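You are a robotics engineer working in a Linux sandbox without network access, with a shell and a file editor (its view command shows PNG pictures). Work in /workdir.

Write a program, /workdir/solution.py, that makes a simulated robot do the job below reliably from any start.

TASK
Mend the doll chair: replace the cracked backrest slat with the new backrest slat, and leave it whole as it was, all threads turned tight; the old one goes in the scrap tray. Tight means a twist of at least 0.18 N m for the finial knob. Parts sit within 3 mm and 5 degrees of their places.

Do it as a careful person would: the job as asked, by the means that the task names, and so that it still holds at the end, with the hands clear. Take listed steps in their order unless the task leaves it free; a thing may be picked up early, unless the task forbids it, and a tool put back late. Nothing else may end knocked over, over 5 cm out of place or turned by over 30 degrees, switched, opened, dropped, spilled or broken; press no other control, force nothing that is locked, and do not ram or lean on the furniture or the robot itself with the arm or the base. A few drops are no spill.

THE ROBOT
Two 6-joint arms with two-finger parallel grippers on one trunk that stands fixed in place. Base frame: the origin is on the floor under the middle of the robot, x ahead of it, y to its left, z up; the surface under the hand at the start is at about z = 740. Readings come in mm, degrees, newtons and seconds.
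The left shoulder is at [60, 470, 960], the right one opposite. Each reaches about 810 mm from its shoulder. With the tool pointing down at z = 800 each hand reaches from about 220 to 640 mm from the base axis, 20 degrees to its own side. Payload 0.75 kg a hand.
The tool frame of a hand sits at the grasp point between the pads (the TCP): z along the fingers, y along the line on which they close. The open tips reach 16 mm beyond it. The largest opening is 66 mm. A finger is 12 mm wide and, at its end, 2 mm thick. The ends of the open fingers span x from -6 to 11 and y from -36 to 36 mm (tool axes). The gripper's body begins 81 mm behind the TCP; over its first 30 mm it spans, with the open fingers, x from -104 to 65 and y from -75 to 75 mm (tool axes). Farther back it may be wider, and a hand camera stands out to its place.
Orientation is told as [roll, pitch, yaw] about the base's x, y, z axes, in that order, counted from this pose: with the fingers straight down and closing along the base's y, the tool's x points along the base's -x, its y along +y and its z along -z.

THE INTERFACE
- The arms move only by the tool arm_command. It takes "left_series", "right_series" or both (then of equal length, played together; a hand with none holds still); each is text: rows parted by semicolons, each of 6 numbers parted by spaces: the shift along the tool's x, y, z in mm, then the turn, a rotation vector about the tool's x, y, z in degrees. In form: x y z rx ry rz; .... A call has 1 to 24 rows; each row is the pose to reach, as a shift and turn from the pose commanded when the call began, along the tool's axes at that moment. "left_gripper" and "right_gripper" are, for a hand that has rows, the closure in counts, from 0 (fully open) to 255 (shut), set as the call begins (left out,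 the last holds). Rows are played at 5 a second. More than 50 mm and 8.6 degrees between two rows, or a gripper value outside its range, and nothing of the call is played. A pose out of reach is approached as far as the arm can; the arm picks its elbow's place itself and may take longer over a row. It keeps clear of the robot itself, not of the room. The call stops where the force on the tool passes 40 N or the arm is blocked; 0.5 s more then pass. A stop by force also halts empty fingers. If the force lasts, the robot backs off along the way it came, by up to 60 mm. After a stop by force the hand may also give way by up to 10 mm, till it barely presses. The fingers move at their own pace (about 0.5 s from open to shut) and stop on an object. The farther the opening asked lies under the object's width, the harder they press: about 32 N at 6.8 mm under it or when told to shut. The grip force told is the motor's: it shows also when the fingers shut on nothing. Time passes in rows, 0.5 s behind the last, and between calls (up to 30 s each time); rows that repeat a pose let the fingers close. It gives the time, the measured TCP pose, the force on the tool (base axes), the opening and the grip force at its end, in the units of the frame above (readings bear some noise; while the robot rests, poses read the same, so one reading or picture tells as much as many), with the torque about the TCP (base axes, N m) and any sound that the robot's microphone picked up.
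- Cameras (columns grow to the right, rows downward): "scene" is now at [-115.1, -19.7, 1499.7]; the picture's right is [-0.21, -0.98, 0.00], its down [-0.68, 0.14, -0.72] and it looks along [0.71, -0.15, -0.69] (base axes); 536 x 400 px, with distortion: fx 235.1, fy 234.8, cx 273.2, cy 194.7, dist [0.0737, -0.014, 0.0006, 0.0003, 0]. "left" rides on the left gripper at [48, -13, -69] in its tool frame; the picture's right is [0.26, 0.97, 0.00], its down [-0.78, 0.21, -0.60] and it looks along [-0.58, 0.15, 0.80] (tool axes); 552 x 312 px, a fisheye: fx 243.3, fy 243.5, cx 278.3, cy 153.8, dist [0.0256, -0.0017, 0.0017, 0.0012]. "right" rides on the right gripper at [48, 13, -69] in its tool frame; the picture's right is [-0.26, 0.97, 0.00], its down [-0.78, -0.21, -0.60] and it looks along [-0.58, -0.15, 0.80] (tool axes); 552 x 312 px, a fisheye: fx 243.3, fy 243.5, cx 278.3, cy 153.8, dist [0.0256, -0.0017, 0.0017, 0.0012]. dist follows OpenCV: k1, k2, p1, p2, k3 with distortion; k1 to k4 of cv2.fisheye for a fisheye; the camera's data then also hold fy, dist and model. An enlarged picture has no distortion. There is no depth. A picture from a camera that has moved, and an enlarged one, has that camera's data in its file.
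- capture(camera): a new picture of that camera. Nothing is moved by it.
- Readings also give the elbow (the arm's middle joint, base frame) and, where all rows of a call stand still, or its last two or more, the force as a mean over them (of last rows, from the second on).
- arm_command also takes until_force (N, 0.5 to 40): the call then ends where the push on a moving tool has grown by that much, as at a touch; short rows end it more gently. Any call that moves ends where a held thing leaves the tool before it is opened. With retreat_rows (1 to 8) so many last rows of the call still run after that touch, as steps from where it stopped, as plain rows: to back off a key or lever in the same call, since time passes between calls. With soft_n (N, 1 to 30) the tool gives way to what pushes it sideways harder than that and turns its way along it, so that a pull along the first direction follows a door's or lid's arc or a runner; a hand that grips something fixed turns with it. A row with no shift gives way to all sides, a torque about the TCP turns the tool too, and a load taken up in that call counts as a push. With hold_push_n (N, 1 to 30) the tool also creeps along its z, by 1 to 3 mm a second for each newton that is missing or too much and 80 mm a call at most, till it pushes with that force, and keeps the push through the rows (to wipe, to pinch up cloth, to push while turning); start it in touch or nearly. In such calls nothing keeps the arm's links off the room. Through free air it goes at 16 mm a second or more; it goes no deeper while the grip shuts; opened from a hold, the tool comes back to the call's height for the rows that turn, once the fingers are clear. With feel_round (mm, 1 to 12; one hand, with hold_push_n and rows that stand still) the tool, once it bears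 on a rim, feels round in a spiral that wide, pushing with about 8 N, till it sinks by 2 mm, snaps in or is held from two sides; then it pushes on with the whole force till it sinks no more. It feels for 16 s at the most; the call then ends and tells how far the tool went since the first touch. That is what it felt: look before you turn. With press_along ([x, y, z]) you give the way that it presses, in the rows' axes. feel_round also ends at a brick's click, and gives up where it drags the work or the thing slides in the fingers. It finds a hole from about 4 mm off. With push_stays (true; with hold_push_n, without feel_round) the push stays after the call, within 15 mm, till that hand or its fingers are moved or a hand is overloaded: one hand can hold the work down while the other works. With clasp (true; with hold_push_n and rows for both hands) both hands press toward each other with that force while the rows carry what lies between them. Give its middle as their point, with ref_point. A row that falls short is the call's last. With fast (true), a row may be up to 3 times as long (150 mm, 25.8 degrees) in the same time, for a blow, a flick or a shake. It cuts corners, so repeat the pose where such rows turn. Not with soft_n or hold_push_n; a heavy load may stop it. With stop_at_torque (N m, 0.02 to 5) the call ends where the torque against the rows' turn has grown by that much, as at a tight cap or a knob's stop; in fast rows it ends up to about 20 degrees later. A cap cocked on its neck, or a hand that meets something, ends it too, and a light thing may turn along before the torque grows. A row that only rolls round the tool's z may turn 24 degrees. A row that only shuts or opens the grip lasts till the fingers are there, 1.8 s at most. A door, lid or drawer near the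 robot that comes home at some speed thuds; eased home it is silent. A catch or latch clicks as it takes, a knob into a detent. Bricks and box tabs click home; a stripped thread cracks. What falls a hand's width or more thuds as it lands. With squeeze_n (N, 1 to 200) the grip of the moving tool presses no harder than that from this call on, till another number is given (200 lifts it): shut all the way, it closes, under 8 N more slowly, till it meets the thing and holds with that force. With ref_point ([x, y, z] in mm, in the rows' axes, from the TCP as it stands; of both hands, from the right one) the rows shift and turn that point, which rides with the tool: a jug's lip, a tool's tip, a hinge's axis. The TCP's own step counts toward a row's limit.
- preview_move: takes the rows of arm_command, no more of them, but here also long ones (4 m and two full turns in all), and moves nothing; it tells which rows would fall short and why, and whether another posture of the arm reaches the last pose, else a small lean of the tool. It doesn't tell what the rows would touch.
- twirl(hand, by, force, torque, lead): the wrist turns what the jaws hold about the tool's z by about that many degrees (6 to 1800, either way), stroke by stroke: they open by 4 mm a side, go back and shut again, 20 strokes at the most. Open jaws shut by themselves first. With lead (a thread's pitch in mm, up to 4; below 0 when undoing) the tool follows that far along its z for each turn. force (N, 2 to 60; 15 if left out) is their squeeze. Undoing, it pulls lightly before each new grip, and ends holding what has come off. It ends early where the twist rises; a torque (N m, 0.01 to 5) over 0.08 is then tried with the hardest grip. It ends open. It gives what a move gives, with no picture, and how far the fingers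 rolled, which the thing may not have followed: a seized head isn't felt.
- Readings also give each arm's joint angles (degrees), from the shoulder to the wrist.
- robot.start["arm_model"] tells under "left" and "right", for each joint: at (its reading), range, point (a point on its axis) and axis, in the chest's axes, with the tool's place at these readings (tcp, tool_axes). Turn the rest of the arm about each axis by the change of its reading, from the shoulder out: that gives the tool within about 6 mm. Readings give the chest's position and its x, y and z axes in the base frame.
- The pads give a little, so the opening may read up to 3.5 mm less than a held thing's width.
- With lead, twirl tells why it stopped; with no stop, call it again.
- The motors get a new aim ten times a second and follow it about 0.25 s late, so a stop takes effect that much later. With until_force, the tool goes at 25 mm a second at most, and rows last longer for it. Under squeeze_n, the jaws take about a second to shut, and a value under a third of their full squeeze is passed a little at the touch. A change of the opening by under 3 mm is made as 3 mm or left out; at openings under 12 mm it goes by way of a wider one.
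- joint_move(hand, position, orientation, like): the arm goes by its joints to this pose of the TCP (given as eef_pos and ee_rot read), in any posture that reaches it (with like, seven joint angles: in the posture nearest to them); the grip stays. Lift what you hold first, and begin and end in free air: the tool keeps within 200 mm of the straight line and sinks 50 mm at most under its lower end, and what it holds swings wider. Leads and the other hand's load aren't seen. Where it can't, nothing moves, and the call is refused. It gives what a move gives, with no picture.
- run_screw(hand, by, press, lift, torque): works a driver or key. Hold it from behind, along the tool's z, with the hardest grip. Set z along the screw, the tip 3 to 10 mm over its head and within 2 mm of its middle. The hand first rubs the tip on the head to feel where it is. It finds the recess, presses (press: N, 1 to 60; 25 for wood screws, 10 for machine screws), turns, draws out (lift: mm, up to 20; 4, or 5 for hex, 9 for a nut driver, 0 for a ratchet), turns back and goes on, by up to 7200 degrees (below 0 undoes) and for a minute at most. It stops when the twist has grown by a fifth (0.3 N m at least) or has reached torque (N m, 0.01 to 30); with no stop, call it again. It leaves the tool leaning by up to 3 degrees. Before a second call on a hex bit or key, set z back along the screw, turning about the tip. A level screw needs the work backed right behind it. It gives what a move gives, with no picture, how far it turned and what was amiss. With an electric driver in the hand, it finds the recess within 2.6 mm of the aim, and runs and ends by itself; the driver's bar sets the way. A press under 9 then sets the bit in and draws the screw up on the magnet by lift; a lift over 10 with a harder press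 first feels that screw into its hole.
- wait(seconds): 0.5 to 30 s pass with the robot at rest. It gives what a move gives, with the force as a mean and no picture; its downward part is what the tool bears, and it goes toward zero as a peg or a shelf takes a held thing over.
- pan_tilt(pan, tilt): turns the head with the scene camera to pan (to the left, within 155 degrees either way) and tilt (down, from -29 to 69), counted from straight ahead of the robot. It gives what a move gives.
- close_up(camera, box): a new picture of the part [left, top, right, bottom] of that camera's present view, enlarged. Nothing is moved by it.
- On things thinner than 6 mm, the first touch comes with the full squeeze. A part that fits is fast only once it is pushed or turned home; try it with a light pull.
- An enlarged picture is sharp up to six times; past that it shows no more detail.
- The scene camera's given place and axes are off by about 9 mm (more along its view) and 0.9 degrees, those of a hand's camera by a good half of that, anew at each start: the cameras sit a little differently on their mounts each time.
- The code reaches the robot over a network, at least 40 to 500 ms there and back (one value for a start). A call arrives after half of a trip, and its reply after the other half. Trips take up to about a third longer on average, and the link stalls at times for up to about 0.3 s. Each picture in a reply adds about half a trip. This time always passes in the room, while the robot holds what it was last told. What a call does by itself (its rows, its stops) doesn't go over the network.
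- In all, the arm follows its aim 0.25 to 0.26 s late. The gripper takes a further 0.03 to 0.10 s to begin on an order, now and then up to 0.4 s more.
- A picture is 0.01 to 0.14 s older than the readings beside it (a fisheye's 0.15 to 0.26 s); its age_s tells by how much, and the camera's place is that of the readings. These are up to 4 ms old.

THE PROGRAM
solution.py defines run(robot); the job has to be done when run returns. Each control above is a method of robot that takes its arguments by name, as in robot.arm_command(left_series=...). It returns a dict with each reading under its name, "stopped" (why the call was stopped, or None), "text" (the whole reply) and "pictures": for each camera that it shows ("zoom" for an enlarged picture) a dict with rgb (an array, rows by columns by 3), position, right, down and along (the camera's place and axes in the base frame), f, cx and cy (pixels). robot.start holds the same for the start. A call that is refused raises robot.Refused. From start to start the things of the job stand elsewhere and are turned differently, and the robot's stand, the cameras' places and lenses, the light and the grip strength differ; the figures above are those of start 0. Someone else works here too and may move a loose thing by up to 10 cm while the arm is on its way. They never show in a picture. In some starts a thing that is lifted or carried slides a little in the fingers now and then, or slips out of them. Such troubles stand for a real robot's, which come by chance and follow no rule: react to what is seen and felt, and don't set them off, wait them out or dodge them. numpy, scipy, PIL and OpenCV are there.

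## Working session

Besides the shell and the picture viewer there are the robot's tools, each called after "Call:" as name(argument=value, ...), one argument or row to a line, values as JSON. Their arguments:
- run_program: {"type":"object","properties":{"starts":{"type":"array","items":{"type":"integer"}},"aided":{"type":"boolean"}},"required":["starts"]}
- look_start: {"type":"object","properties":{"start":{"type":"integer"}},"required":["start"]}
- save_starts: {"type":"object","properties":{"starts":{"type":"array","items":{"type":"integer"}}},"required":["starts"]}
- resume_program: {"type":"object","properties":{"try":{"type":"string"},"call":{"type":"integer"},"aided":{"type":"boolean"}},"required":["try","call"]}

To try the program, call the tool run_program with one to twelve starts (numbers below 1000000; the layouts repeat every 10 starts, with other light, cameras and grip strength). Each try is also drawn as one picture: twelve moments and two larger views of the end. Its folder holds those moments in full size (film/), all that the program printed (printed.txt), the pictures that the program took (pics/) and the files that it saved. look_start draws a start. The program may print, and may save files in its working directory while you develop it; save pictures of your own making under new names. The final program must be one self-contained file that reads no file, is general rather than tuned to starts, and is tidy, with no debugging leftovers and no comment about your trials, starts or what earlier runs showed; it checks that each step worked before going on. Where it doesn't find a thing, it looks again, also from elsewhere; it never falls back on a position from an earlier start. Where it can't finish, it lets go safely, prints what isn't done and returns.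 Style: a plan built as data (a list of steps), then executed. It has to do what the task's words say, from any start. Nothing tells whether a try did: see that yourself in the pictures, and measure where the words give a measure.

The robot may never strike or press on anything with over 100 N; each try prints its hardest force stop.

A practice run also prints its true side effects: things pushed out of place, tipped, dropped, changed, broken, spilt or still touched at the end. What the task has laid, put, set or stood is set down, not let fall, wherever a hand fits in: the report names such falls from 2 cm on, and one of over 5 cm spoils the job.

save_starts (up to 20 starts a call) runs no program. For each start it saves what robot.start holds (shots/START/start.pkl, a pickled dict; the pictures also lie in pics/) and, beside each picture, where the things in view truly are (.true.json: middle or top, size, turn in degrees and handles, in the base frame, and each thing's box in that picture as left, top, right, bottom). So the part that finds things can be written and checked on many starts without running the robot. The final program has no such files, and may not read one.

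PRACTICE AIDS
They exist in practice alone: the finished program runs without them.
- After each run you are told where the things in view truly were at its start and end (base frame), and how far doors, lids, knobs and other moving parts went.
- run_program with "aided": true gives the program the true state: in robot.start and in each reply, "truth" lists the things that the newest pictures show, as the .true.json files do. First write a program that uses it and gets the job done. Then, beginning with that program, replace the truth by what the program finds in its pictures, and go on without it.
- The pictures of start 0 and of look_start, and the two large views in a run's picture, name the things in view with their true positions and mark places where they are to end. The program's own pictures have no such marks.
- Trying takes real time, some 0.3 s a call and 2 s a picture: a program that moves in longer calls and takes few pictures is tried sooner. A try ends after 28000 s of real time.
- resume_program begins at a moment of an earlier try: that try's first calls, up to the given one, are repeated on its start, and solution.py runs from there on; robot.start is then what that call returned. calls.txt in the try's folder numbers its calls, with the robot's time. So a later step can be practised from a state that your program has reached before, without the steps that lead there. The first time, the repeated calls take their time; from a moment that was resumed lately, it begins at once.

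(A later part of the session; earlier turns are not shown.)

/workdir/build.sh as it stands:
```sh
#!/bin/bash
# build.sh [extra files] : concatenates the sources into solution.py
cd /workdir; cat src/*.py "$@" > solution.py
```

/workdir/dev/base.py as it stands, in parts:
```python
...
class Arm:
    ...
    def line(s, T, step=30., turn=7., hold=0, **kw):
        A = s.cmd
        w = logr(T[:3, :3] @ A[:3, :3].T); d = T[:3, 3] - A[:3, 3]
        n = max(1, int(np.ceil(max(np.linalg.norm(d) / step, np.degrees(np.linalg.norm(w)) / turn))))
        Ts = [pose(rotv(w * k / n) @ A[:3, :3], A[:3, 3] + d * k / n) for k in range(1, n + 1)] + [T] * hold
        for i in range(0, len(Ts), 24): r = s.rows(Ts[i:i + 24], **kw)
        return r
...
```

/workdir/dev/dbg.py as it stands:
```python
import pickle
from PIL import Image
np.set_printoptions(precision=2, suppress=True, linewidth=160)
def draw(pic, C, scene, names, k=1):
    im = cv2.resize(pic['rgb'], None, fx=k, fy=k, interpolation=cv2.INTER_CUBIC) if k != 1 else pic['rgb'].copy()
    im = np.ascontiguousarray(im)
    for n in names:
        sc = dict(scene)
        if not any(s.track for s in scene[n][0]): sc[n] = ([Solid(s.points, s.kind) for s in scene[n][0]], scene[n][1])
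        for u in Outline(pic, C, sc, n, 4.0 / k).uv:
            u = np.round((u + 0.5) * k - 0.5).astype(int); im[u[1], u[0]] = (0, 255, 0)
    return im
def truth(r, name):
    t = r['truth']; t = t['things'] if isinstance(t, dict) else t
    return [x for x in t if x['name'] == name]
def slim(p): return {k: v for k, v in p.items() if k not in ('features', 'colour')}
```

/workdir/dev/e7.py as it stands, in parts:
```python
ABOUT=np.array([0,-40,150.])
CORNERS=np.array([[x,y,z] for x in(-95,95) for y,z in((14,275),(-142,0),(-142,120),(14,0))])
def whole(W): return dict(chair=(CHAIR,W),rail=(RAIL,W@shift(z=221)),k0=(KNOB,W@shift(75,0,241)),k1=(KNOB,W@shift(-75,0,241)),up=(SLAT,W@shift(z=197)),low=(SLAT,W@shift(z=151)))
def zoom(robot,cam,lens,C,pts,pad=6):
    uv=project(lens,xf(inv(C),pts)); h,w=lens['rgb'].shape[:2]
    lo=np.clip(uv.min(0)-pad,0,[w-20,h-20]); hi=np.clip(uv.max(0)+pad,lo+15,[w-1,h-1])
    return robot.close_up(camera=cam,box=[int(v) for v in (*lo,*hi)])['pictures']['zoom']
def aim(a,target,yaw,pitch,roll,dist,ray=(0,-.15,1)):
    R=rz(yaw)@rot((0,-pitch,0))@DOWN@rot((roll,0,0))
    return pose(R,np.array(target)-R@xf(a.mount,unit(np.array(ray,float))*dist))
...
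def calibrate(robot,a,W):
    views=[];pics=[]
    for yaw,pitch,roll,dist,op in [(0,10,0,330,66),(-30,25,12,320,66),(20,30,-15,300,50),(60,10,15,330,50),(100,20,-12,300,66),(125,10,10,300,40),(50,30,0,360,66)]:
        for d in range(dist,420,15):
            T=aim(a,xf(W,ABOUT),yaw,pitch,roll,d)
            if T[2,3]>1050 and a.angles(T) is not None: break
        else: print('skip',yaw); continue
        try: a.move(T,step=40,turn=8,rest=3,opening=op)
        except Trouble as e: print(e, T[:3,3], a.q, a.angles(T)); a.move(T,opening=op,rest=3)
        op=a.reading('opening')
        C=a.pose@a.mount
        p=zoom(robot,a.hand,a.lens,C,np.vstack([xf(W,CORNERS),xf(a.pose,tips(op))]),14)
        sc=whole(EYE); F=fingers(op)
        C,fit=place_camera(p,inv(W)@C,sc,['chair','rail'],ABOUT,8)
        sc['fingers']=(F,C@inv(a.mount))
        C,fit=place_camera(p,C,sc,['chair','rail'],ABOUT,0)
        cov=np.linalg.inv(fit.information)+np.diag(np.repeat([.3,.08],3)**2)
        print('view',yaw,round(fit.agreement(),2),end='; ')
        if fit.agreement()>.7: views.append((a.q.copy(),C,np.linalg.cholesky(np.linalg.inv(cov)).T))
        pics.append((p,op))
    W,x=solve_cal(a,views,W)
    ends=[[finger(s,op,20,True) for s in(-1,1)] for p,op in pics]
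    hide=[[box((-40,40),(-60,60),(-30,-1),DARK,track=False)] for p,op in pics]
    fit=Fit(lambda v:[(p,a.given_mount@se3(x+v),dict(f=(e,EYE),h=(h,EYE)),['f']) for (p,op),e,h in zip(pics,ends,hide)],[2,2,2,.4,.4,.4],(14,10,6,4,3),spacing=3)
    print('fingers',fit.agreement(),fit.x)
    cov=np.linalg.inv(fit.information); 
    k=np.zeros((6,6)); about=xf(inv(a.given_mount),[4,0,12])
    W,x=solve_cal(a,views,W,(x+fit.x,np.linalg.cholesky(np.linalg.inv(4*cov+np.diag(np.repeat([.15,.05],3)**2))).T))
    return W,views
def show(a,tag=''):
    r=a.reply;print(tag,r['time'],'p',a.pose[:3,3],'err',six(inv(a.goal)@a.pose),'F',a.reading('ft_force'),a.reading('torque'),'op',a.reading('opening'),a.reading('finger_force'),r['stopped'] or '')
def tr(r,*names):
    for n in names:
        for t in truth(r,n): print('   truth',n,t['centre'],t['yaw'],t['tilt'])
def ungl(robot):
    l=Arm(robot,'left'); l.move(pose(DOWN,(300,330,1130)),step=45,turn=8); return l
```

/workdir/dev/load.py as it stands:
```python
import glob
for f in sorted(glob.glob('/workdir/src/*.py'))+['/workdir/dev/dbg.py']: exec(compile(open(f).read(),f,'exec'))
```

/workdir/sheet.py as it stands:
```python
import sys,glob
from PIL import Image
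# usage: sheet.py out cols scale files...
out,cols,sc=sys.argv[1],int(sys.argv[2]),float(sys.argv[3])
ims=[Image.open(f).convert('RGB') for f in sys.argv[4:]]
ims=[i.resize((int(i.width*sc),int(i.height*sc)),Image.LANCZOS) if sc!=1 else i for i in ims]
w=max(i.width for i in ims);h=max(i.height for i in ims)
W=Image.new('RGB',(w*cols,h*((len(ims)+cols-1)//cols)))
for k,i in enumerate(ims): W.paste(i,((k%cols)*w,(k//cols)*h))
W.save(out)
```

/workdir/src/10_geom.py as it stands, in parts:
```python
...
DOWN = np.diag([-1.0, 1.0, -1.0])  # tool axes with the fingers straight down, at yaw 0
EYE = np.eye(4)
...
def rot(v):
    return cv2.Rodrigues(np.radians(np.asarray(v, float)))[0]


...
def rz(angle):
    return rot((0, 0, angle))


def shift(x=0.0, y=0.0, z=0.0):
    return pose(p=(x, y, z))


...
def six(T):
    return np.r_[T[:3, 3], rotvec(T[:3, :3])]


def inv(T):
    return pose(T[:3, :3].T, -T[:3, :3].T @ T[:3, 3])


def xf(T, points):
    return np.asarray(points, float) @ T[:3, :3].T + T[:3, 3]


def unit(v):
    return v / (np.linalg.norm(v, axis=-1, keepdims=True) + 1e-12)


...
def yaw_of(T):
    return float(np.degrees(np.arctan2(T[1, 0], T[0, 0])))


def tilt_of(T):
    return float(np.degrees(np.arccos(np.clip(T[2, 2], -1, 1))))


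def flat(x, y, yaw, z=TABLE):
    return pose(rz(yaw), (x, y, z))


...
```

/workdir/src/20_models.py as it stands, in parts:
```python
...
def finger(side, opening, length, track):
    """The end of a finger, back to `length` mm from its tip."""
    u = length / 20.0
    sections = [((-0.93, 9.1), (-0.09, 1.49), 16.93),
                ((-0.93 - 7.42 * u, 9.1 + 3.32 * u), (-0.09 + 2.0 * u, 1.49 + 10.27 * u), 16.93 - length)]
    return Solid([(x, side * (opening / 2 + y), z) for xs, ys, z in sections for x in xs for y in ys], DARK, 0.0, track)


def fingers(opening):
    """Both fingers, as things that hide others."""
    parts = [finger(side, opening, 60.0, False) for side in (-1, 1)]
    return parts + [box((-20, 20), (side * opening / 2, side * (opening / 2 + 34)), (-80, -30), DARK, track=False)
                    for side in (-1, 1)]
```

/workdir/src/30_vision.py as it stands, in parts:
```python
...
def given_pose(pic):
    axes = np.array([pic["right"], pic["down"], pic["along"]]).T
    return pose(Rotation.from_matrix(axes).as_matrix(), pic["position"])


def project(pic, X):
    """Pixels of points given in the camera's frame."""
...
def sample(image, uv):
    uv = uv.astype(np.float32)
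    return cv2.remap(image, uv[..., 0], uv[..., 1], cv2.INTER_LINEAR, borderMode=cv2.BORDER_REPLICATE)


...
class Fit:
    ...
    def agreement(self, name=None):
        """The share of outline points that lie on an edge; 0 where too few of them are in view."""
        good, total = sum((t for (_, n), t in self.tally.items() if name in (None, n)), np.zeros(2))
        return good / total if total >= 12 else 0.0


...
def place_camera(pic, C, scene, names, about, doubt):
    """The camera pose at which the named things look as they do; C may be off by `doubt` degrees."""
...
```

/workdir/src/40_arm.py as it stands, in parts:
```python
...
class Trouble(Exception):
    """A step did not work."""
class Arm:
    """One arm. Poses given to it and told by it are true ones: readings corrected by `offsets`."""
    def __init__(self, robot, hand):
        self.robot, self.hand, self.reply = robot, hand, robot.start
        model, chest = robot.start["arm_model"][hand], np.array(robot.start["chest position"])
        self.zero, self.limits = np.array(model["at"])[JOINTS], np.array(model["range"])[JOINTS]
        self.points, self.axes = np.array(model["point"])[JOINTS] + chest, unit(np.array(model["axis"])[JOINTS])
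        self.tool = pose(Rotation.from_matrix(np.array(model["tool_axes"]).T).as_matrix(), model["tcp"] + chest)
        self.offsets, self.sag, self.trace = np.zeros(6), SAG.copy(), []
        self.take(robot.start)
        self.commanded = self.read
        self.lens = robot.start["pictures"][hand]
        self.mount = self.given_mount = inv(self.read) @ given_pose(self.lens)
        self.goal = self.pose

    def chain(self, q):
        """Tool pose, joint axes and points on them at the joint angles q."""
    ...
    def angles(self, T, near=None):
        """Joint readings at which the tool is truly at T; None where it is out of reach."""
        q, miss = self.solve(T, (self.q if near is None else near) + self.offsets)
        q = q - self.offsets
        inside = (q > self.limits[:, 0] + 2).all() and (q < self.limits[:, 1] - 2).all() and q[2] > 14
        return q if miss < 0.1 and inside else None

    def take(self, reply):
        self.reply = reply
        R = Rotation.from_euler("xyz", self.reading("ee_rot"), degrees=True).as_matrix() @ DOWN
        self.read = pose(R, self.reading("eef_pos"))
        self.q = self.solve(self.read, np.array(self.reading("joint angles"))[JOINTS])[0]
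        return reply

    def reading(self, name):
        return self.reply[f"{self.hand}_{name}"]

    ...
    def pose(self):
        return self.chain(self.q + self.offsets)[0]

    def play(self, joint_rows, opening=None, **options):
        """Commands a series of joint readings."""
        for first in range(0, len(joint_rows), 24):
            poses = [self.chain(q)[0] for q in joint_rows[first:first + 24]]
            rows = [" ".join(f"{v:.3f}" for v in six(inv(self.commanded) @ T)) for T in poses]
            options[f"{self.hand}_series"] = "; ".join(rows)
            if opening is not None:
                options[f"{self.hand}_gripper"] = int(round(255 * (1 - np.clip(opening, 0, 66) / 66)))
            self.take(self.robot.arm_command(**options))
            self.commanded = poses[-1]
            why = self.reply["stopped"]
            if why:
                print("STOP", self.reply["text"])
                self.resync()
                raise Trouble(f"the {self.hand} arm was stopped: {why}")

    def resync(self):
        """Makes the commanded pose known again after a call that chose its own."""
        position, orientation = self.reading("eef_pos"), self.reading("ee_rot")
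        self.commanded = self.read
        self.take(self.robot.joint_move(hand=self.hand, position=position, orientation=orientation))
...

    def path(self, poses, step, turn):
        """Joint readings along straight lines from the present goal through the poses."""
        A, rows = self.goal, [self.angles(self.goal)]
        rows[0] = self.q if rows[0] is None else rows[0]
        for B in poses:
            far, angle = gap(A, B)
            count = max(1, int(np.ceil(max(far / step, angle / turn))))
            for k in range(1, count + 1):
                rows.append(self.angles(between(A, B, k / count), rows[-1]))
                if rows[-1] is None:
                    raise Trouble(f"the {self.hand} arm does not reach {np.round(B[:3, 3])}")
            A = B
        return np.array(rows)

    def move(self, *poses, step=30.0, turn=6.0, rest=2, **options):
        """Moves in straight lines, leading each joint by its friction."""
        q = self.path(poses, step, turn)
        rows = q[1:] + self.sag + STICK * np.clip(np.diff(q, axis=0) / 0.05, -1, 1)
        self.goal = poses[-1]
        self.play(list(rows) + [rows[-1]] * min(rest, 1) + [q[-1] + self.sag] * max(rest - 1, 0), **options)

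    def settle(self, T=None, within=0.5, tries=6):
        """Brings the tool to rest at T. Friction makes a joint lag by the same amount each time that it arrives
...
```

View /workdir/runs/012_start6/film.png

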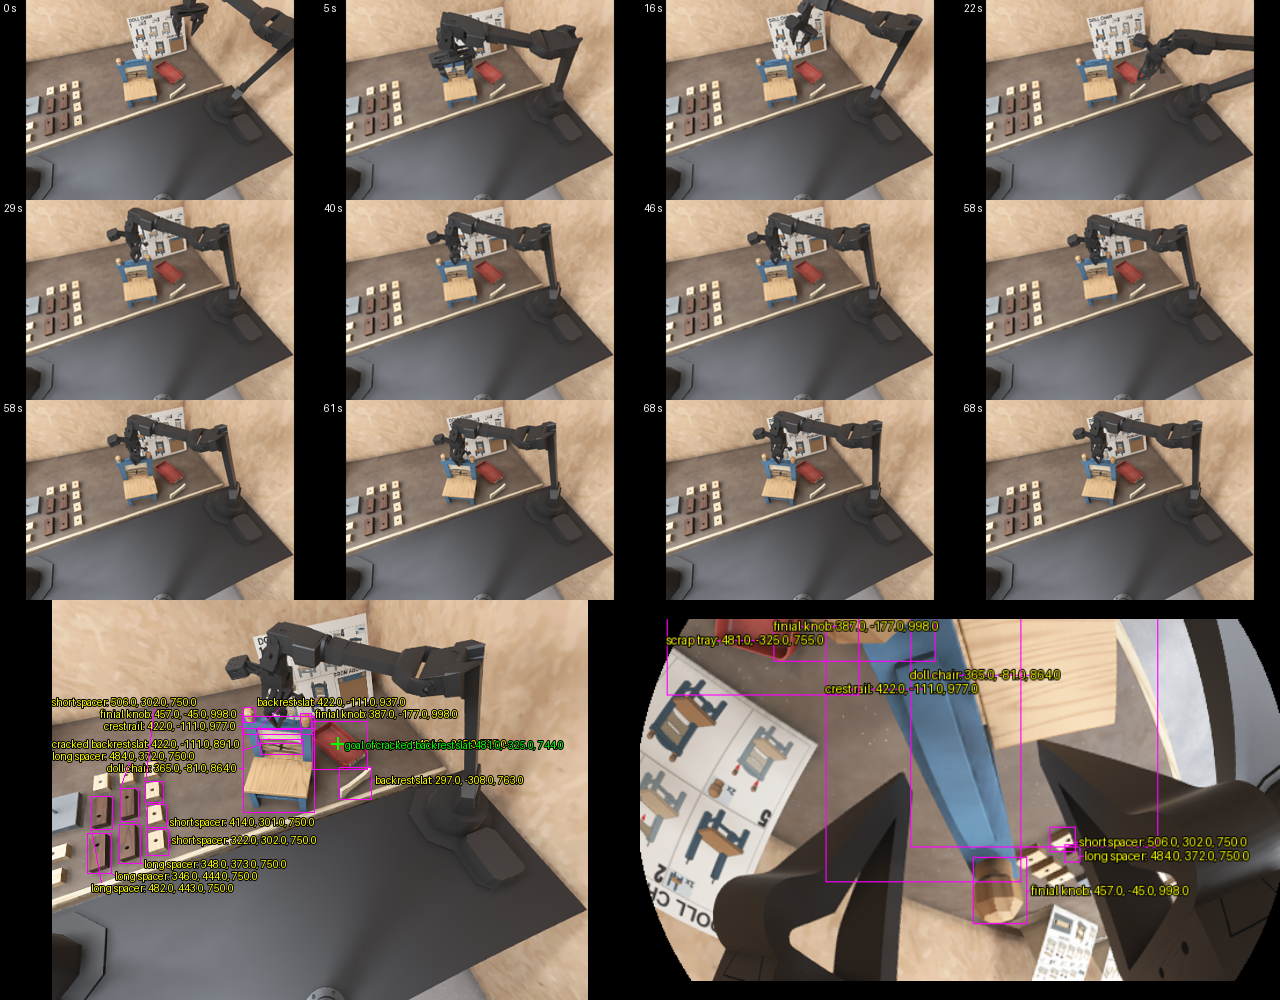

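```bash
cd /workdir && cat > dev/b1.py <<'E'
exec(open('/workdir/dev/load.py').read())
out=[]
for s in range(10):
    st=pickle.load(open(f'shots/{s}/start.pkl','rb')); p=st['pictures']['scene']; C=given_pose(p)
    xs=np.arange(1000,100,-3.); ys=np.arange(300,-800,-3.)
    P=np.array([[x,y,740] for x in xs for y in ys])
    uv=project(p,xf(inv(C),P)).reshape(len(xs),len(ys),2)
    im=np.ascontiguousarray(sample(p['rgb'],uv))
    for x in range(200,1000,100): cv2.line(im,(0,int((1000-x)/3)),(8,int((1000-x)/3)),(0,255,0)); cv2.putText(im,str(x),(10,int((1000-x)/3)+4),0,.35,(0,255,0))
    for y in range(-700,300,100): cv2.line(im,(int((300-y)/3),0),(int((300-y)/3),300),(0,255,0) if y in(-600,-500) else (0,120,0)) if y<-450 or y==0 else None
    out.append(im)
Image.fromarray(np.vstack([np.hstack(out[i:i+4]+[out[0]*0]*(4-len(out[i:i+4]))) for i in(0,4,8)])).save('pics/top.png')
print(st.keys())
E
python3 dev/b1.py
```

```text
dict_keys(['stopped', 'text', 'time', 'left_eef_pos', 'left_ee_rot', 'left_ft_force', 'left_torque', 'left_opening', 'left_finger_force', 'left_joint angles', 'left_elbow', 'right_eef_pos', 'right_ee_rot', 'right_ft_force', 'right_torque', 'right_opening', 'right_finger_force', 'right_joint angles', 'right_elbow', 'chest position', 'chest axes', 'head pan, tilt', 'pictures', 'arm_model'])
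```

View /workdir/pics/top.png

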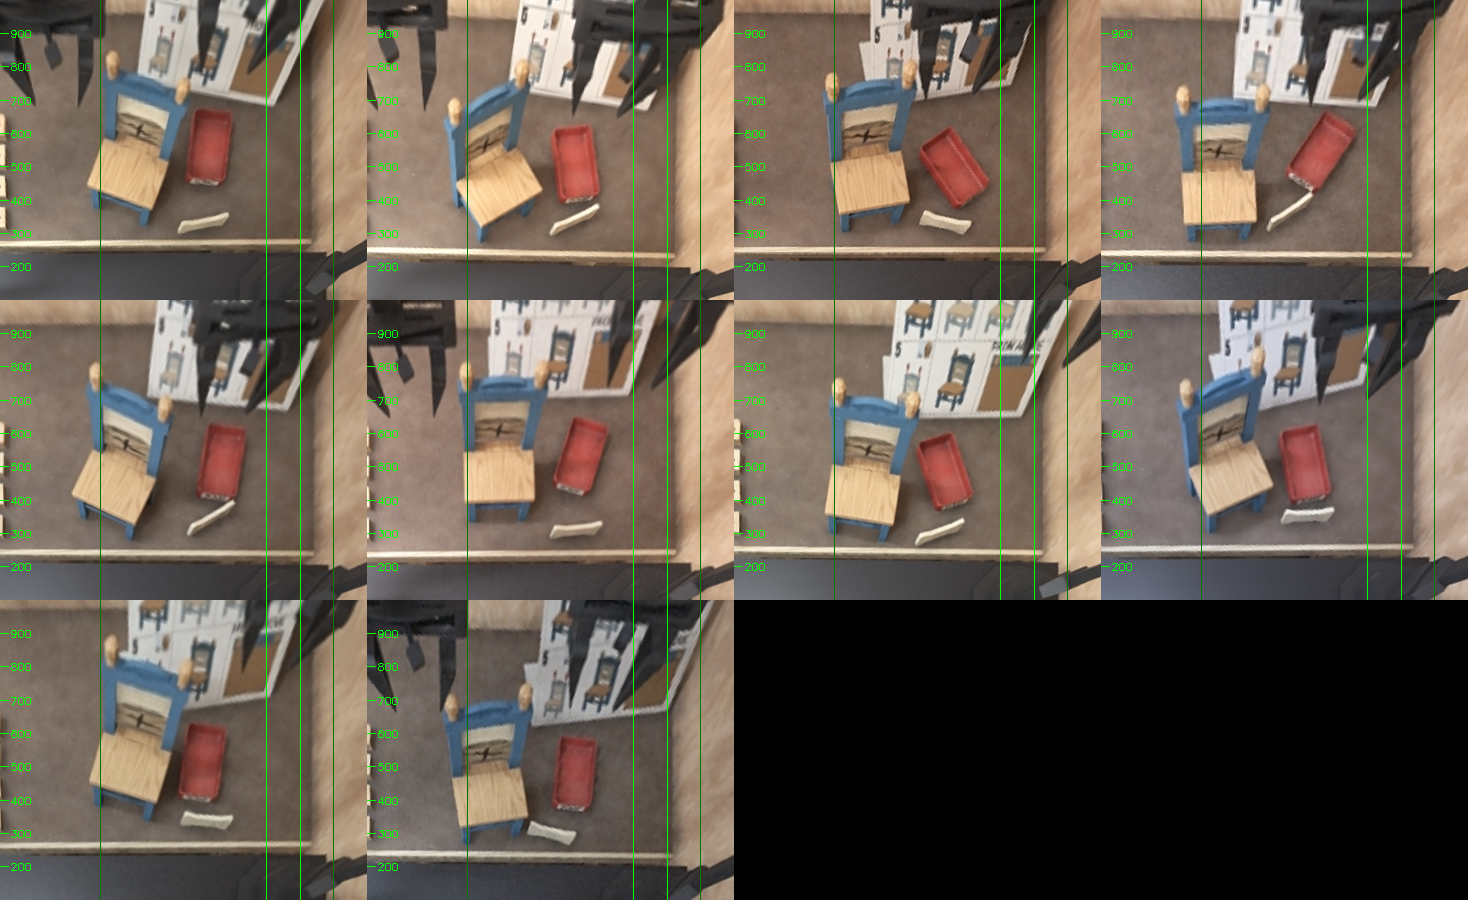

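```bash
cd /workdir && python3 - <<'E'
s=open('src/40_arm.py').read()
a=s.index('    def play('); b=s.index('    def path(')
s=s[:a]+'''    def play(self, joint_rows, opening=None, **options):
        """Commands a series of joint readings. Returns why it was stopped, or None."""
        for first in range(0, len(joint_rows), 24):
            poses = [self.chain(q)[0] for q in joint_rows[first:first + 24]]
            rows = [" ".join(f"{v:.3f}" for v in six(inv(self.commanded) @ T)) for T in poses]
            options[f"{self.hand}_series"] = "; ".join(rows)
            if opening is not None:
                options[f"{self.hand}_gripper"] = int(round(255 * (1 - np.clip(opening, 0, 66) / 66)))
            self.take(self.robot.arm_command(**options))
            self.commanded = poses[-1]
            if self.reply["stopped"]:
                self.resync()
                return self.reply["stopped"]
        return None

    def resync(self):
        """After a call that chose its own last pose."""
        self.commanded, self.goal = self.read, self.pose

'''+s[b:]
s=s.replace("and q[2] > 14","and q[2] > 14 and q[1] > -20")
s=s.replace("""        self.play(list(rows) + [rows[-1]] * min(rest, 1) + [q[-1] + self.sag] * max(rest - 1, 0), **options)
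""","""        why = self.play(list(rows) + [rows[-1]] * min(rest, 1) + [q[-1] + self.sag] * max(rest - 1, 0), **options)
        if why:
            raise Trouble(f"the {self.hand} arm was stopped: {why}")
""")
open('src/40_arm.py','w').write(s)
E
cat > dev/harness.py <<'E'
import types, os
class Tape:
    def __init__(s, robot, n=0): s.r, s.n, s.start, s.log = robot, n, robot.start, []; s.Refused = robot.Refused
    def __getattr__(s, name):
        def call(**kw):
            s.n += 1
            r = getattr(s.r, name)(**kw); s.log.append((s.n, name, kw, r)); return r
        return call
def staged(robot, stages, resume=None):
    J = types.SimpleNamespace(); first = 0; J.robot = Tape(robot)
    if resume:
        st = pickle.load(open(f'/workdir/runs/{resume[0]}/state_{resume[1]}.pkl', 'rb')); J.robot.n = st.pop('n')
        for k, v in st.items():
            if k in ('a', 'l'):
                arm = Arm.__new__(Arm); arm.__dict__.update(v); arm.robot = J.robot; v = arm
            setattr(J, k, v)
    try:
        for f in stages:
            f(J)
            st = {k: ({x: y for x, y in vars(v).items() if x != 'robot'} if isinstance(v, Arm) else v) for k, v in vars(J).items() if k != 'robot'}
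            st['n'] = J.robot.n; pickle.dump(st, open(f'state_{f.__name__}.pkl', 'wb')); print('== after', f.__name__, 'call', J.robot.n)
    finally:
        for n, name, kw, r in J.robot.log:
            for p in r.get('pictures', {}).values(): p.pop('features', 0); p.pop('colour', 0)
        pickle.dump(J.robot.log, open('log.pkl', 'wb'))
E
python3 - <<'E'
s=open('/workdir/dev/e7.py').read()
s=s.replace("[(0,10,0,330,66),(-30,25,12,320,66),(20,30,-15,300,50),(60,10,15,330,50),(100,20,-12,300,66),(125,10,10,300,40),(50,30,0,360,66)]","[(0,10,0,330,66),(-20,15,10,300,66),(20,30,-15,300,50),(60,10,15,330,50),(100,20,-12,300,66),(125,10,10,300,40),(60,15,-10,280,66)]")
s=s.replace("""        try: a.move(T,step=40,turn=8,rest=3,opening=op)
        except Trouble as e: print(e, T[:3,3], a.q, a.angles(T)); a.move(T,opening=op,rest=3)
""","""        try: a.move(T,step=40,turn=8,rest=3,opening=op)
        except Trouble as e: print(e); continue
        print('err',six(inv(a.goal)@a.pose),end=' ')
""").replace("round(fit.agreement(),2),end='; ')","round(fit.agreement(),2))")
s=s.replace("[[finger(s,op,20,True) for s in(-1,1)] for p,op in pics]","[[finger(s,op,20,True) for s in(-1,1)]+[finger(s,op,40,False) for s in(-1,1)] for p,op in pics]").replace("dict(f=(e,EYE),h=(h,EYE))","dict(f=(e,EYE))")
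open('/workdir/dev/e7.py','w').write(s)
E
cat > dev/e9.py <<'E'
def szoom(J,pts,pad=10): return zoom(J.robot,'scene',J.sl,given_pose(J.sl),pts,pad)
def lookchair(J,W,names=('chair','rail'),sc=None,doubt=4):
    a=J.a; C=a.pose@a.mount; op=a.reading('opening')
    p=zoom(J.robot,'right',a.lens,C,xf(W,CORNERS),14)
    sc=dict(sc or whole(EYE)); Cr,fit=place_camera(p,inv(W)@C,sc,list(names),ABOUT,doubt)
    sc['fingers']=(fingers(op),Cr@inv(a.mount))
    Cr,fit=place_camera(p,Cr,sc,list(names),ABOUT,0)
    Wn=C@inv(Cr); print('look',round(fit.agreement(),2),Wn[:3,3],yaw_of(Wn),tilt_of(Wn))
    c=xf(Wn,(0,0,220)); return flat(c[0],c[1],yaw_of(Wn),W[2,3])
def fine(a,T=None,n=3):
    a.goal=a.goal if T is None else T
    a.settle(within=.7,tries=n); print('settle',a.trace); a.trace=[]
def cal(J):
    J.a=Arm(J.robot,'right'); J.l=ungl(J.robot); J.sl=slim(J.robot.start['pictures']['scene'])
    t=truth(J.robot.start,'crest rail')[0]
    J.W,J.views=calibrate(J.robot,J.a,flat(*t['centre'][:2],t['yaw'])); J.W0=J.W
def carry(J):
    a,W=J.a,J.W
    H=pose(rot((0,8,0))@rz(180)@DOWN,(0,0,237)); G=W@H
    a.move(G@shift(z=-45),opening=50); show(a,'above')
    a.move(G,step=10); show(a,'at')
    a.move(G,opening=0,rest=5); show(a,'shut')
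    a.move(shift(z=28)@G,step=6); show(a,'up')
    N=flat(385,-150,-195,W[2,3])
    a.move(shift(z=28)@N@H,step=15,turn=6); show(a,'there')
    tr(J.robot.capture(camera='scene'),'doll chair','crest rail')
    a.move(N@H,step=4); show(a,'down')
    a.move(a.goal,opening=50,rest=4)
    a.move(a.goal@shift(z=-50),opening=66); show(a,'off')
    tr(J.robot.capture(camera='scene'),'doll chair','crest rail')
    a.move(aim(a,xf(N,ABOUT),60,10,0,300),step=40,turn=8,rest=3)
    J.W=lookchair(J,N)
def observer(J,back=260,z=300,target=(0,0,215),side=0):
    l=J.l; eye=xf(J.W,(side,-back,z)); f=unit(xf(J.W,target)-eye); r=unit(np.cross(f,(0,0,1)))
    C=pose(np.array([r,np.cross(f,r),f]).T,eye)
    l.move(C@inv(l.mount@pose(rot((17,0,0)))),step=45,turn=8,opening=66); show(l,'left')
def lzoom(J,pts,pad=20): return zoom(J.robot,'left',J.l.lens,J.l.pose@J.l.mount,pts,pad)
TOP=np.array([[x,0,z] for x in(-100,100) for z in(120,300)])
def knob(J):
    a,W=J.a,J.W
    observer(J); J.robot.capture(camera='left'); lzoom(J,xf(W,TOP))
    G=W@pose(rz(270)@DOWN,(75,0,262))
    a.move(shift(z=45)@G,opening=45); J.robot.capture(camera='right')
    a.move(G,step=10); fine(a); show(a,'at'); lzoom(J,xf(W,TOP)); J.robot.capture(camera='right')
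def undo(J):
    a=J.a
    for k in range(4):
        r=a.take(J.robot.twirl(hand='right',by=-360,lead=-2,force=25)); print(r['text'].split('head pan')[1]); show(a,'tw')
        tr(J.robot.capture(camera='scene'),'doll chair','finial knob'); lzoom(J,xf(J.W,TOP))
        if a.reading('finger_force')>5: break
def run(robot): staged(robot,[cal,carry,knob,undo])
E
./build.sh dev/dbg.py dev/harness.py dev/e7.py dev/e9.py
```

```text
(no output)
```

Call:
run_program(
  starts=[6],
  aided=true,
)

```text
start 6: the program ran to its end; ended at 250 s after 43 calls; force stops 0; side effects: doll crest is still touched; picture: runs/013_start6/film.png
truly, at the start (base frame, mm): doll chair middle [360.0, -76.0, 864.0], turned -98.0 degrees; backrest slat middle [297.0, -308.0, 763.0], turned -70.0 degrees; backrest slat middle [423.0, -85.0, 937.0], turned -98.0 degrees; crest rail middle [423.0, -85.0, 977.0], turned -98.0 degrees; finial knob middle [434.0, -11.0, 998.0], turned -98.0 degrees; finial knob middle [413.0, -159.0, 998.0], turned -98.0 degrees; cracked backrest slat middle [423.0, -85.0, 891.0], turned -98.0 degrees; doll scrap top [481.0, -325.0, 744.0], turned -71.0 degrees; long spacer middle [346.0, 444.0, 750.0], turned 1.0 degrees; scrap tray middle [481.0, -325.0, 755.0], turned -71.0 degrees; long spacer middle [348.0, 373.0, 750.0], turned -180.0 degrees; short spacer middle [322.0, 302.0, 750.0], turned 0.0 degrees; long spacer middle [482.0, 443.0, 750.0], turned 179.0 degrees
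truly, at the end (base frame, mm): doll chair middle [426.0, -119.0, 864.0], turned 176.0 degrees; backrest slat middle [297.0, -308.0, 763.0], turned -70.0 degrees; backrest slat middle [421.0, -183.0, 937.0], turned 176.0 degrees; crest rail middle [421.0, -183.0, 977.0], turned 175.0 degrees; finial knob middle [496.0, -189.0, 998.0], turned 175.0 degrees; finial knob middle [346.0, -177.0, 1001.0], turned -146.0 degrees; cracked backrest slat middle [421.0, -183.0, 891.0], turned 176.0 degrees; doll scrap top [481.0, -325.0, 744.0], turned -71.0 degrees; scrap tray middle [481.0, -325.0, 755.0], turned -71.0 degrees; short spacer middle [414.0, 301.0, 750.0], turned 2.0 degrees; short spacer middle [506.0, 302.0, 750.0], turned -1.0 degrees; short spacer middle [322.0, 302.0, 750.0], turned 0.0 degrees; short spacer middle [596.0, 301.0, 750.0], turned -2.0 degrees; long spacer middle [484.0, 372.0, 750.0], turned -1.0 degrees; long spacer middle [348.0, 373.0, 750.0], turned -180.0 degrees; short spacer middle [596.0, 372.0, 750.0], turned 1.0 degrees
08 -69.6  975.18] err [ 0.34 -0.7   0.83  0.22  0.5   0.03] F [-1.8, -2.1, -1.0] [-0.01, 0.03, -0.05] op 50.2 0.2 
shut 25.2 p [409.77 -69.7  975.29] err [ 0.46 -0.4   0.7   0.12  0.6   0.02] F [-3.2, -2.9, -0.4] [0.09, -0.23, -0.07] op 27.0 33.7 
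up 27.5 p [409.81 -71.65 994.7 ] err [ 3.57 -0.67  8.94 -0.09  1.62  0.05] F [-3.6, -4.7, -7.9] [-0.03, -0.31, -0.04] op 27.0 33.1 
there 32.0 p [ 385.3  -150.64  989.88] err [ 1.52 -0.54 14.09  1.97  0.5  -0.26] F [2.4, 2.6, -7.7] [-0.24, 0.01, -0.02] op 27.0 33.1 
   truth doll chair [413.0, -108.0, 876.0] 163.0 2
   truth crest rail [397.0, -165.0, 991.0] 163.0 2
down 34.9 p [ 386.75 -150.1   975.92] err [-1.68  0.36  0.37  0.65 -0.26  0.03] F [1.1, 0.3, 4.3] [-0.31, 0.13, 0.01] op 27.0 33.1 
off 38.5 p [ 377.85 -148.18 1022.  ] err [ 0.91 -0.09  3.47  0.58 -0.13 -0.12] F [-1.0, -0.5, -1.8] [0.07, -0.01, -0.01] op 66.1 0.1 
   truth doll chair [417.0, -104.0, 864.0] 164.0 0
   truth crest rail [399.0, -166.0, 977.0] 164.0 0
look 0.93 [ 387.28 -151.04  739.62] 164.98335447792394 0.1625715600815876
== after carry call 23
left 46.6 p [436.4  33.1 985.2] err [-6.02  1.24 -1.19 -0.31 -1.06 -0.41] F [-2.8, 2.4, 0.4] [0.01, -0.02, 0.02] op 66.1 0.1 
settle [1.81, 1.32, 0.24]
at 56.5 p [ 314.49 -131.44 1001.09] err [ 0.06 -0.22 -0.05 -0.05  0.07  0.01] F [-0.1, -0.4, 0.6] [-0.01, -0.03, 0.08] op 44.8 0.0 
== after knob call 34
, tilt: [-22.0, 57.9]
fingers rolled: -360.0
strokes: 5
tw 124.9 p [ 311.69 -133.94 1000.55] err [ 3.2   1.84  0.5  -0.29  0.35 -2.4 ] F [0.5, -0.3, 0.6] [0.08, -0.02, 0.07] op 65.7 0.0 
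   truth doll chair [419.0, -105.0, 864.0] 167.0 0
   truth finial knob [477.0, -185.0, 998.0] 167.0 0
   truth finial knob [331.0, -150.0, 999.0] 163.0 0
, tilt: [-22.0, 57.9]
fingers rolled: -360.0
strokes: 4
tw 163.4 p [ 313.84 -138.11  998.77] err [ 6.67 -1.32  2.28 -0.61  0.15 -0.54] F [0.4, 0.8, 1.3] [-0.03, 0.05, 0.02] op 39.1 0.1 
   truth doll chair [413.0, -108.0, 864.0] 167.0 0
   truth finial knob [471.0, -187.0, 998.0] 167.0 0
   truth finial knob [325.0, -153.0, 1000.0] 159.0 0
, tilt: [-22.0, 57.9]
fingers rolled: -311.0
strokes: 4
stopped: the grip shut on nothing
tw 248.9 p [ 314.24 -137.63  989.05] err [  6.11  -1.59  12.    -0.59  -0.04 -32.42] F [0.7, 1.1, 0.8] [-0.03, 0.03, 0.0] op 0.0 25.5 the grip shut on nothing
   truth doll chair [426.0, -119.0, 864.0] 176.0 0
   truth finial knob [496.0, -189.0, 998.0] 175.0 0
   truth finial knob [346.0, -177.0, 1001.0] -146.0 0
== after undo call 43
```

```bash
cd /workdir; head -c 1800 runs/013_start6/printed.txt; ls runs/013_start6/pics/*.png | tr '\n' ' '; python3 sheet.py pics/s.png 3 0.9 $(ls runs/013_start6/pics/*.png | tail -12)
```

```text
err [ 3.53 -0.65 -1.18  0.61 -0.7  -0.49] view 0 0.89
skip -20
skip 20
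err [-0.05 -0.1   0.7   0.78 -0.12 -0.07] view 60 0.95
err [ 1.96 -1.07 -0.69  0.34 -0.08  0.37] view 100 0.85
err [-0.2  -1.06  1.36  0.    0.49 -0.09] view 125 0.83
err [ 1.52  0.17  0.72  0.02  0.35 -0.23] view 60 0.96
cal [-13.52  15.7    1.42  -0.51] [-5.   -3.21 -7.18  0.05  0.1   0.1 ] [-0.    0.06 -0.52  5.34  1.36 -0.71] res [3.5  2.94 1.43 3.32 0.76]
fingers 0.9220588235294118 [ 1.57 -0.25  0.29  0.22 -0.59  0.1 ]
cal [-0.07 -0.01 -0.19 -0.44] [-4.12 -3.75 -6.93  0.02 -0.09  0.26] [ 0.    0.04 -0.49  5.35  1.32 -0.77] res [3.6  3.3  1.64 2.68 0.69]
== after cal call 11
above 21.0 p [ 409.65  -75.25 1020.11] err [-0.31 -0.93  0.55  0.14  0.41 -0.02] F [-4.0, -2.7, -3.2] [0.03, -0.05, -0.01] op 50.2 0.0 
at 23.1 p [410.08 -69.6  975.18] err [ 0.34 -0.7   0.83  0.22  0.5   0.03] F [-1.8, -2.1, -1.0] [-0.01, 0.03, -0.05] op 50.2 0.2 
shut 25.2 p [409.77 -69.7  975.29] err [ 0.46 -0.4   0.7   0.12  0.6   0.02] F [-3.2, -2.9, -0.4] [0.09, -0.23, -0.07] op 27.0 33.7 
up 27.5 p [409.81 -71.65 994.7 ] err [ 3.57 -0.67  8.94 -0.09  1.62  0.05] F [-3.6, -4.7, -7.9] [-0.03, -0.31, -0.04] op 27.0 33.1 
there 32.0 p [ 385.3  -150.64  989.88] err [ 1.52 -0.54 14.09  1.97  0.5  -0.26] F [2.4, 2.6, -7.7] [-0.24, 0.01, -0.02] op 27.0 33.1 
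   truth doll chair [413.0, -108.0, 876.0] 163.0 2
   truth crest rail [397.0, -165.0, 991.0] 163.0 2
down 34.9 p [ 386.75 -150.1   975.92] err [-1.68  0.36  0.37  0.65 -0.26  0.03] F [1.1, 0.3, 4.3] [-0.31, 0.13, 0.01] op 27.0 33.1 
off 38.5 p [ 377.85 -148.18 1022.  ] err [ 0.91 -0.09  3.47  0.58 -0.13 -0.12] F [-1.0, -0.5, -1.8] [0.07, -0.01, -0.01] op 66.1 0.1 
   truth doll chair [417.0, -104.0, 864.0] 164.0 0
   truth crest rail [399.0, -166.0, 977.0] 164.0 0
look 0.runs/013_start6/pics/000_left.png runs/013_start6/pics/000_right.png runs/013_start6/pics/000_scene.png runs/013_start6/pics/003_zoom.png runs/013_start6/pics/006_zoom.png runs/013_start6/pics/008_zoom.png runs/013_start6/pics/011_zoom.png runs/013_start6/pics/013_zoom.png runs/013_start6/pics/021_scene.png runs/013_start6/pics/026_scene.png runs/013_start6/pics/028_zoom.png runs/013_start6/pics/031_left.png runs/013_start6/pics/032_zoom.png runs/013_start6/pics/034_right.png runs/013_start6/pics/040_zoom.png runs/013_start6/pics/041_right.png runs/013_start6/pics/044_scene.png runs/013_start6/pics/045_zoom.png runs/013_start6/pics/048_scene.png runs/013_start6/pics/049_zoom.png runs/013_start6/pics/052_scene.png runs/013_start6/pics/053_zoom.png 
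```

View /workdir/pics/s.png

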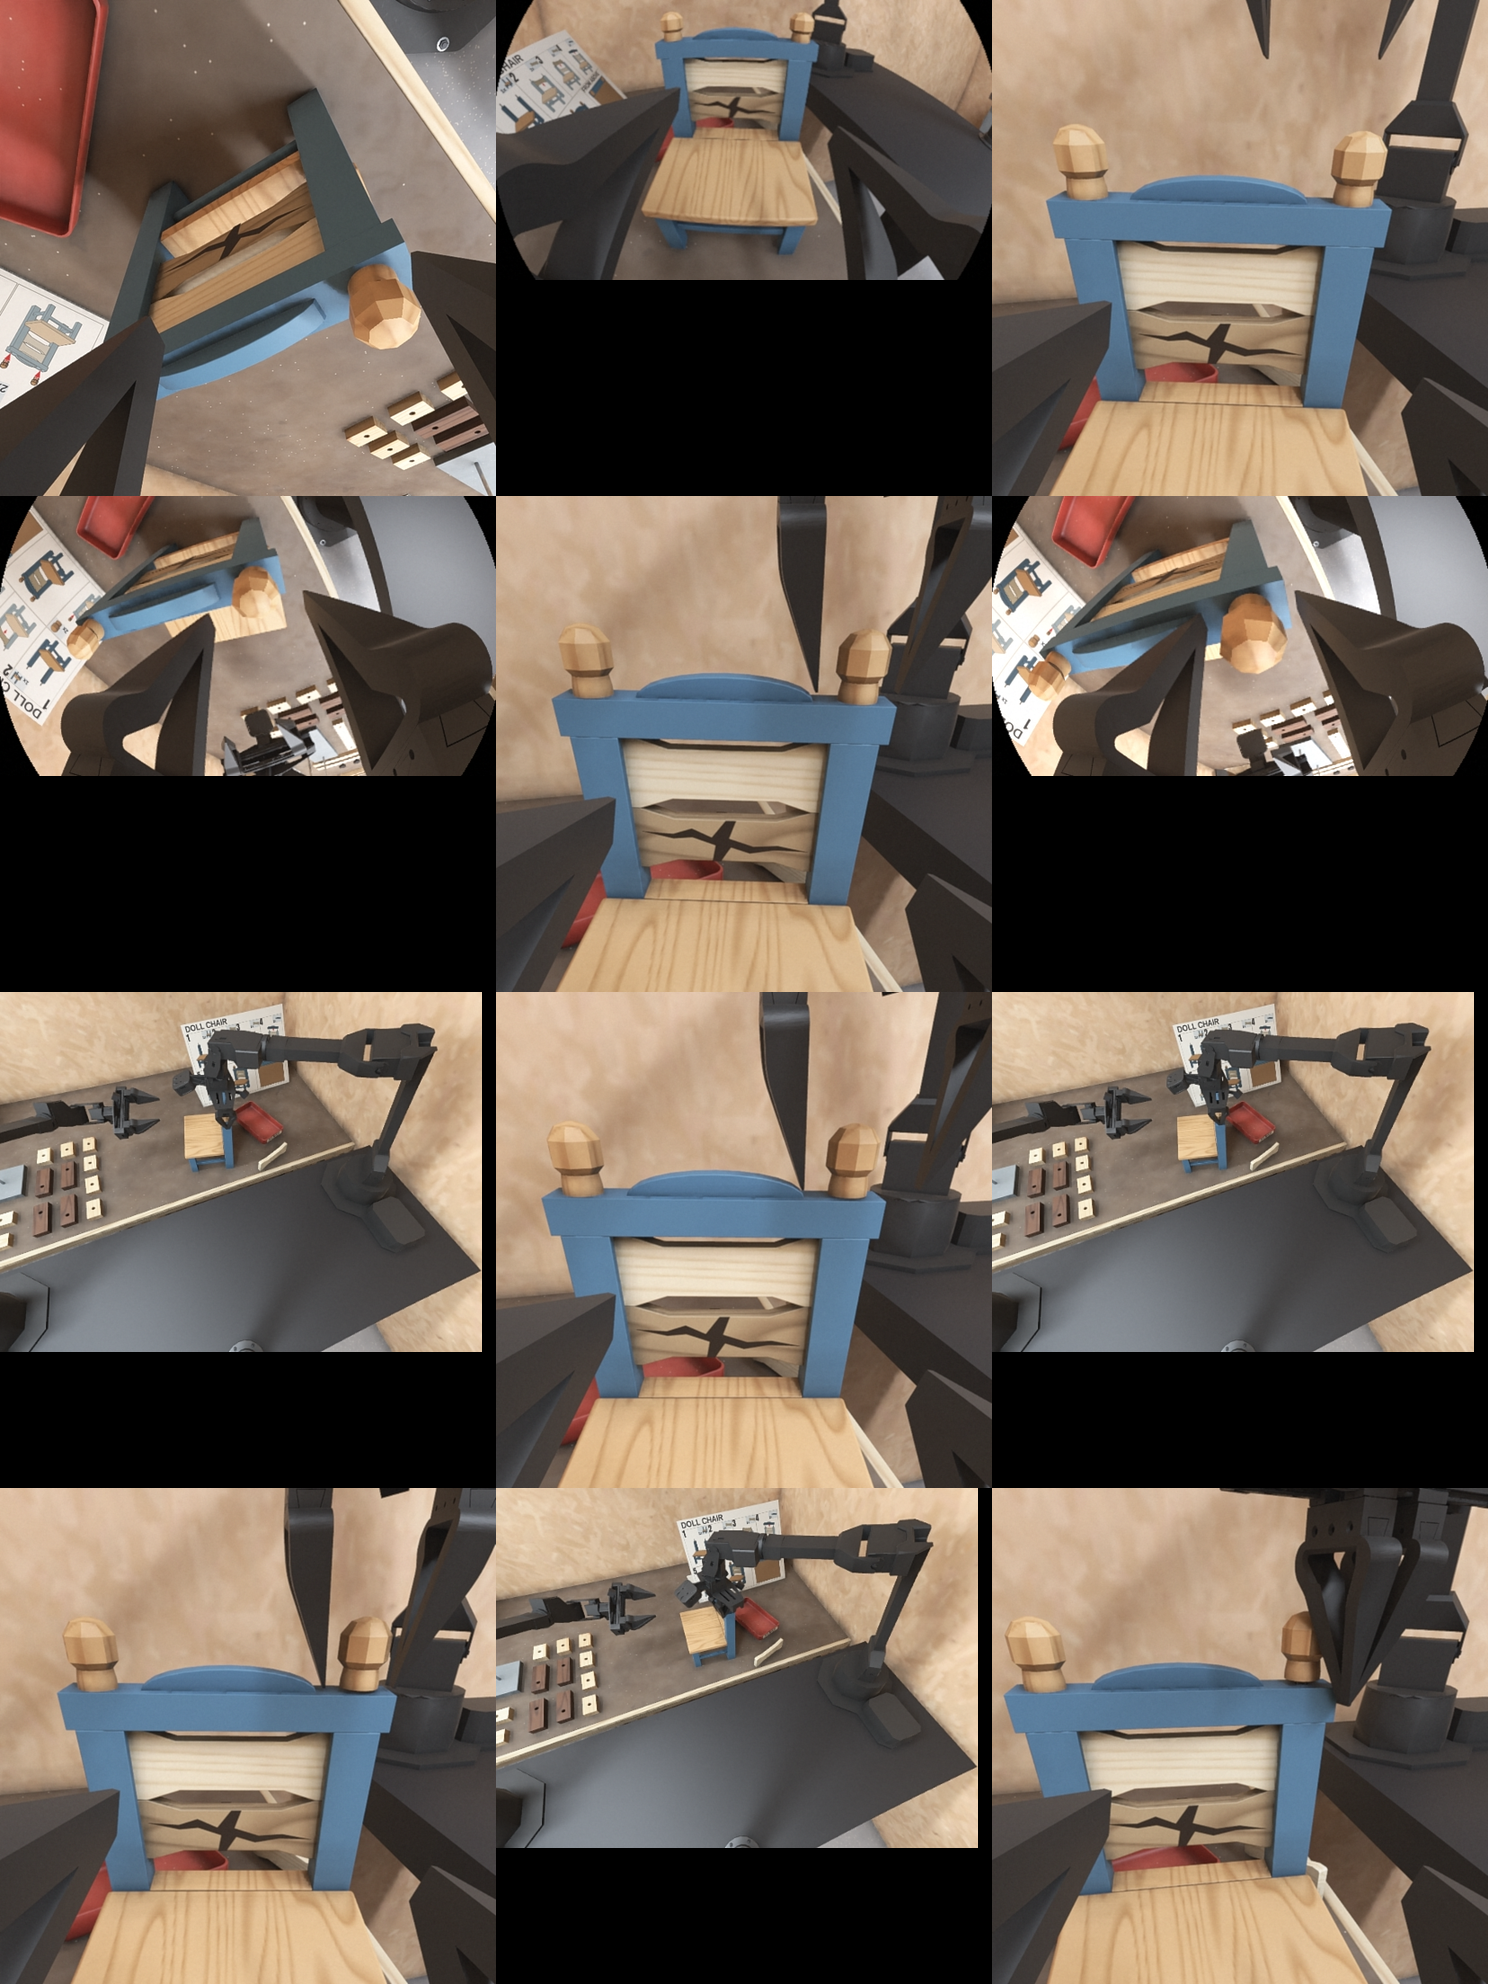

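```bash
cd /workdir && sed -i '$d' dev/e9.py && cat > dev/e10.py <<'E'
def roll(a,q,frm,to,wait,step,**kw):
    n=int(np.ceil(abs(to-frm)/step)); rows=[np.r_[q[:5],v] for v in [frm]*wait+list(np.linspace(frm,to,n+1)[1:])]
    return a.play(rows,fast=step>24,**kw) if step>24 else a.play(rows,**kw)
def undo(J):
    a=J.a; a.move(shift(z=4)@a.goal,opening=40); fine(a)
    q=a.angles(a.goal)+a.lead; print('q',q,a.q)
    top=q[5]+45*np.floor((170-q[5])/45); at=q[5]
    for k in range(10):
        roll(a,q,at,top,2,35,opening=38)
        at=top-315 if top-315>-172 else top-270
        if k==0:
            roll(a,q,top,top,4,24,opening=0); show(a,'shut')
            for j in range(6): roll(a,q,top-3*j,top-3*j-3,0,24); print(j,a.q[5]-(top-3*j-3),a.reading('torque'),a.reading('opening'))
            roll(a,q,top-18,at,0,35)
        else: roll(a,q,top,at,3,35,opening=0)
        print(k,a.reply['time'],a.pose[:3,3],a.q[5]-at,a.reading('ft_force'),a.reading('torque'),a.reading('opening'),a.reply['text'].split('head pan')[1][22:])
        r=J.robot.close_up(camera='left',box=[310,0,370,60]); t=min(truth(r,'finial knob'),key=lambda t:t['centre'][0]); print('      ',t['centre'],t['yaw'],t['tilt'],[(t['centre'],t['yaw']) for t in truth(r,'crest rail')])
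    J.q=q; J.at=at
def run(robot): staged(robot,[undo],('013_start6','knob'))
E
./build.sh dev/dbg.py dev/harness.py dev/e7.py dev/e9.py dev/e10.py
```

```text
(no output)
```

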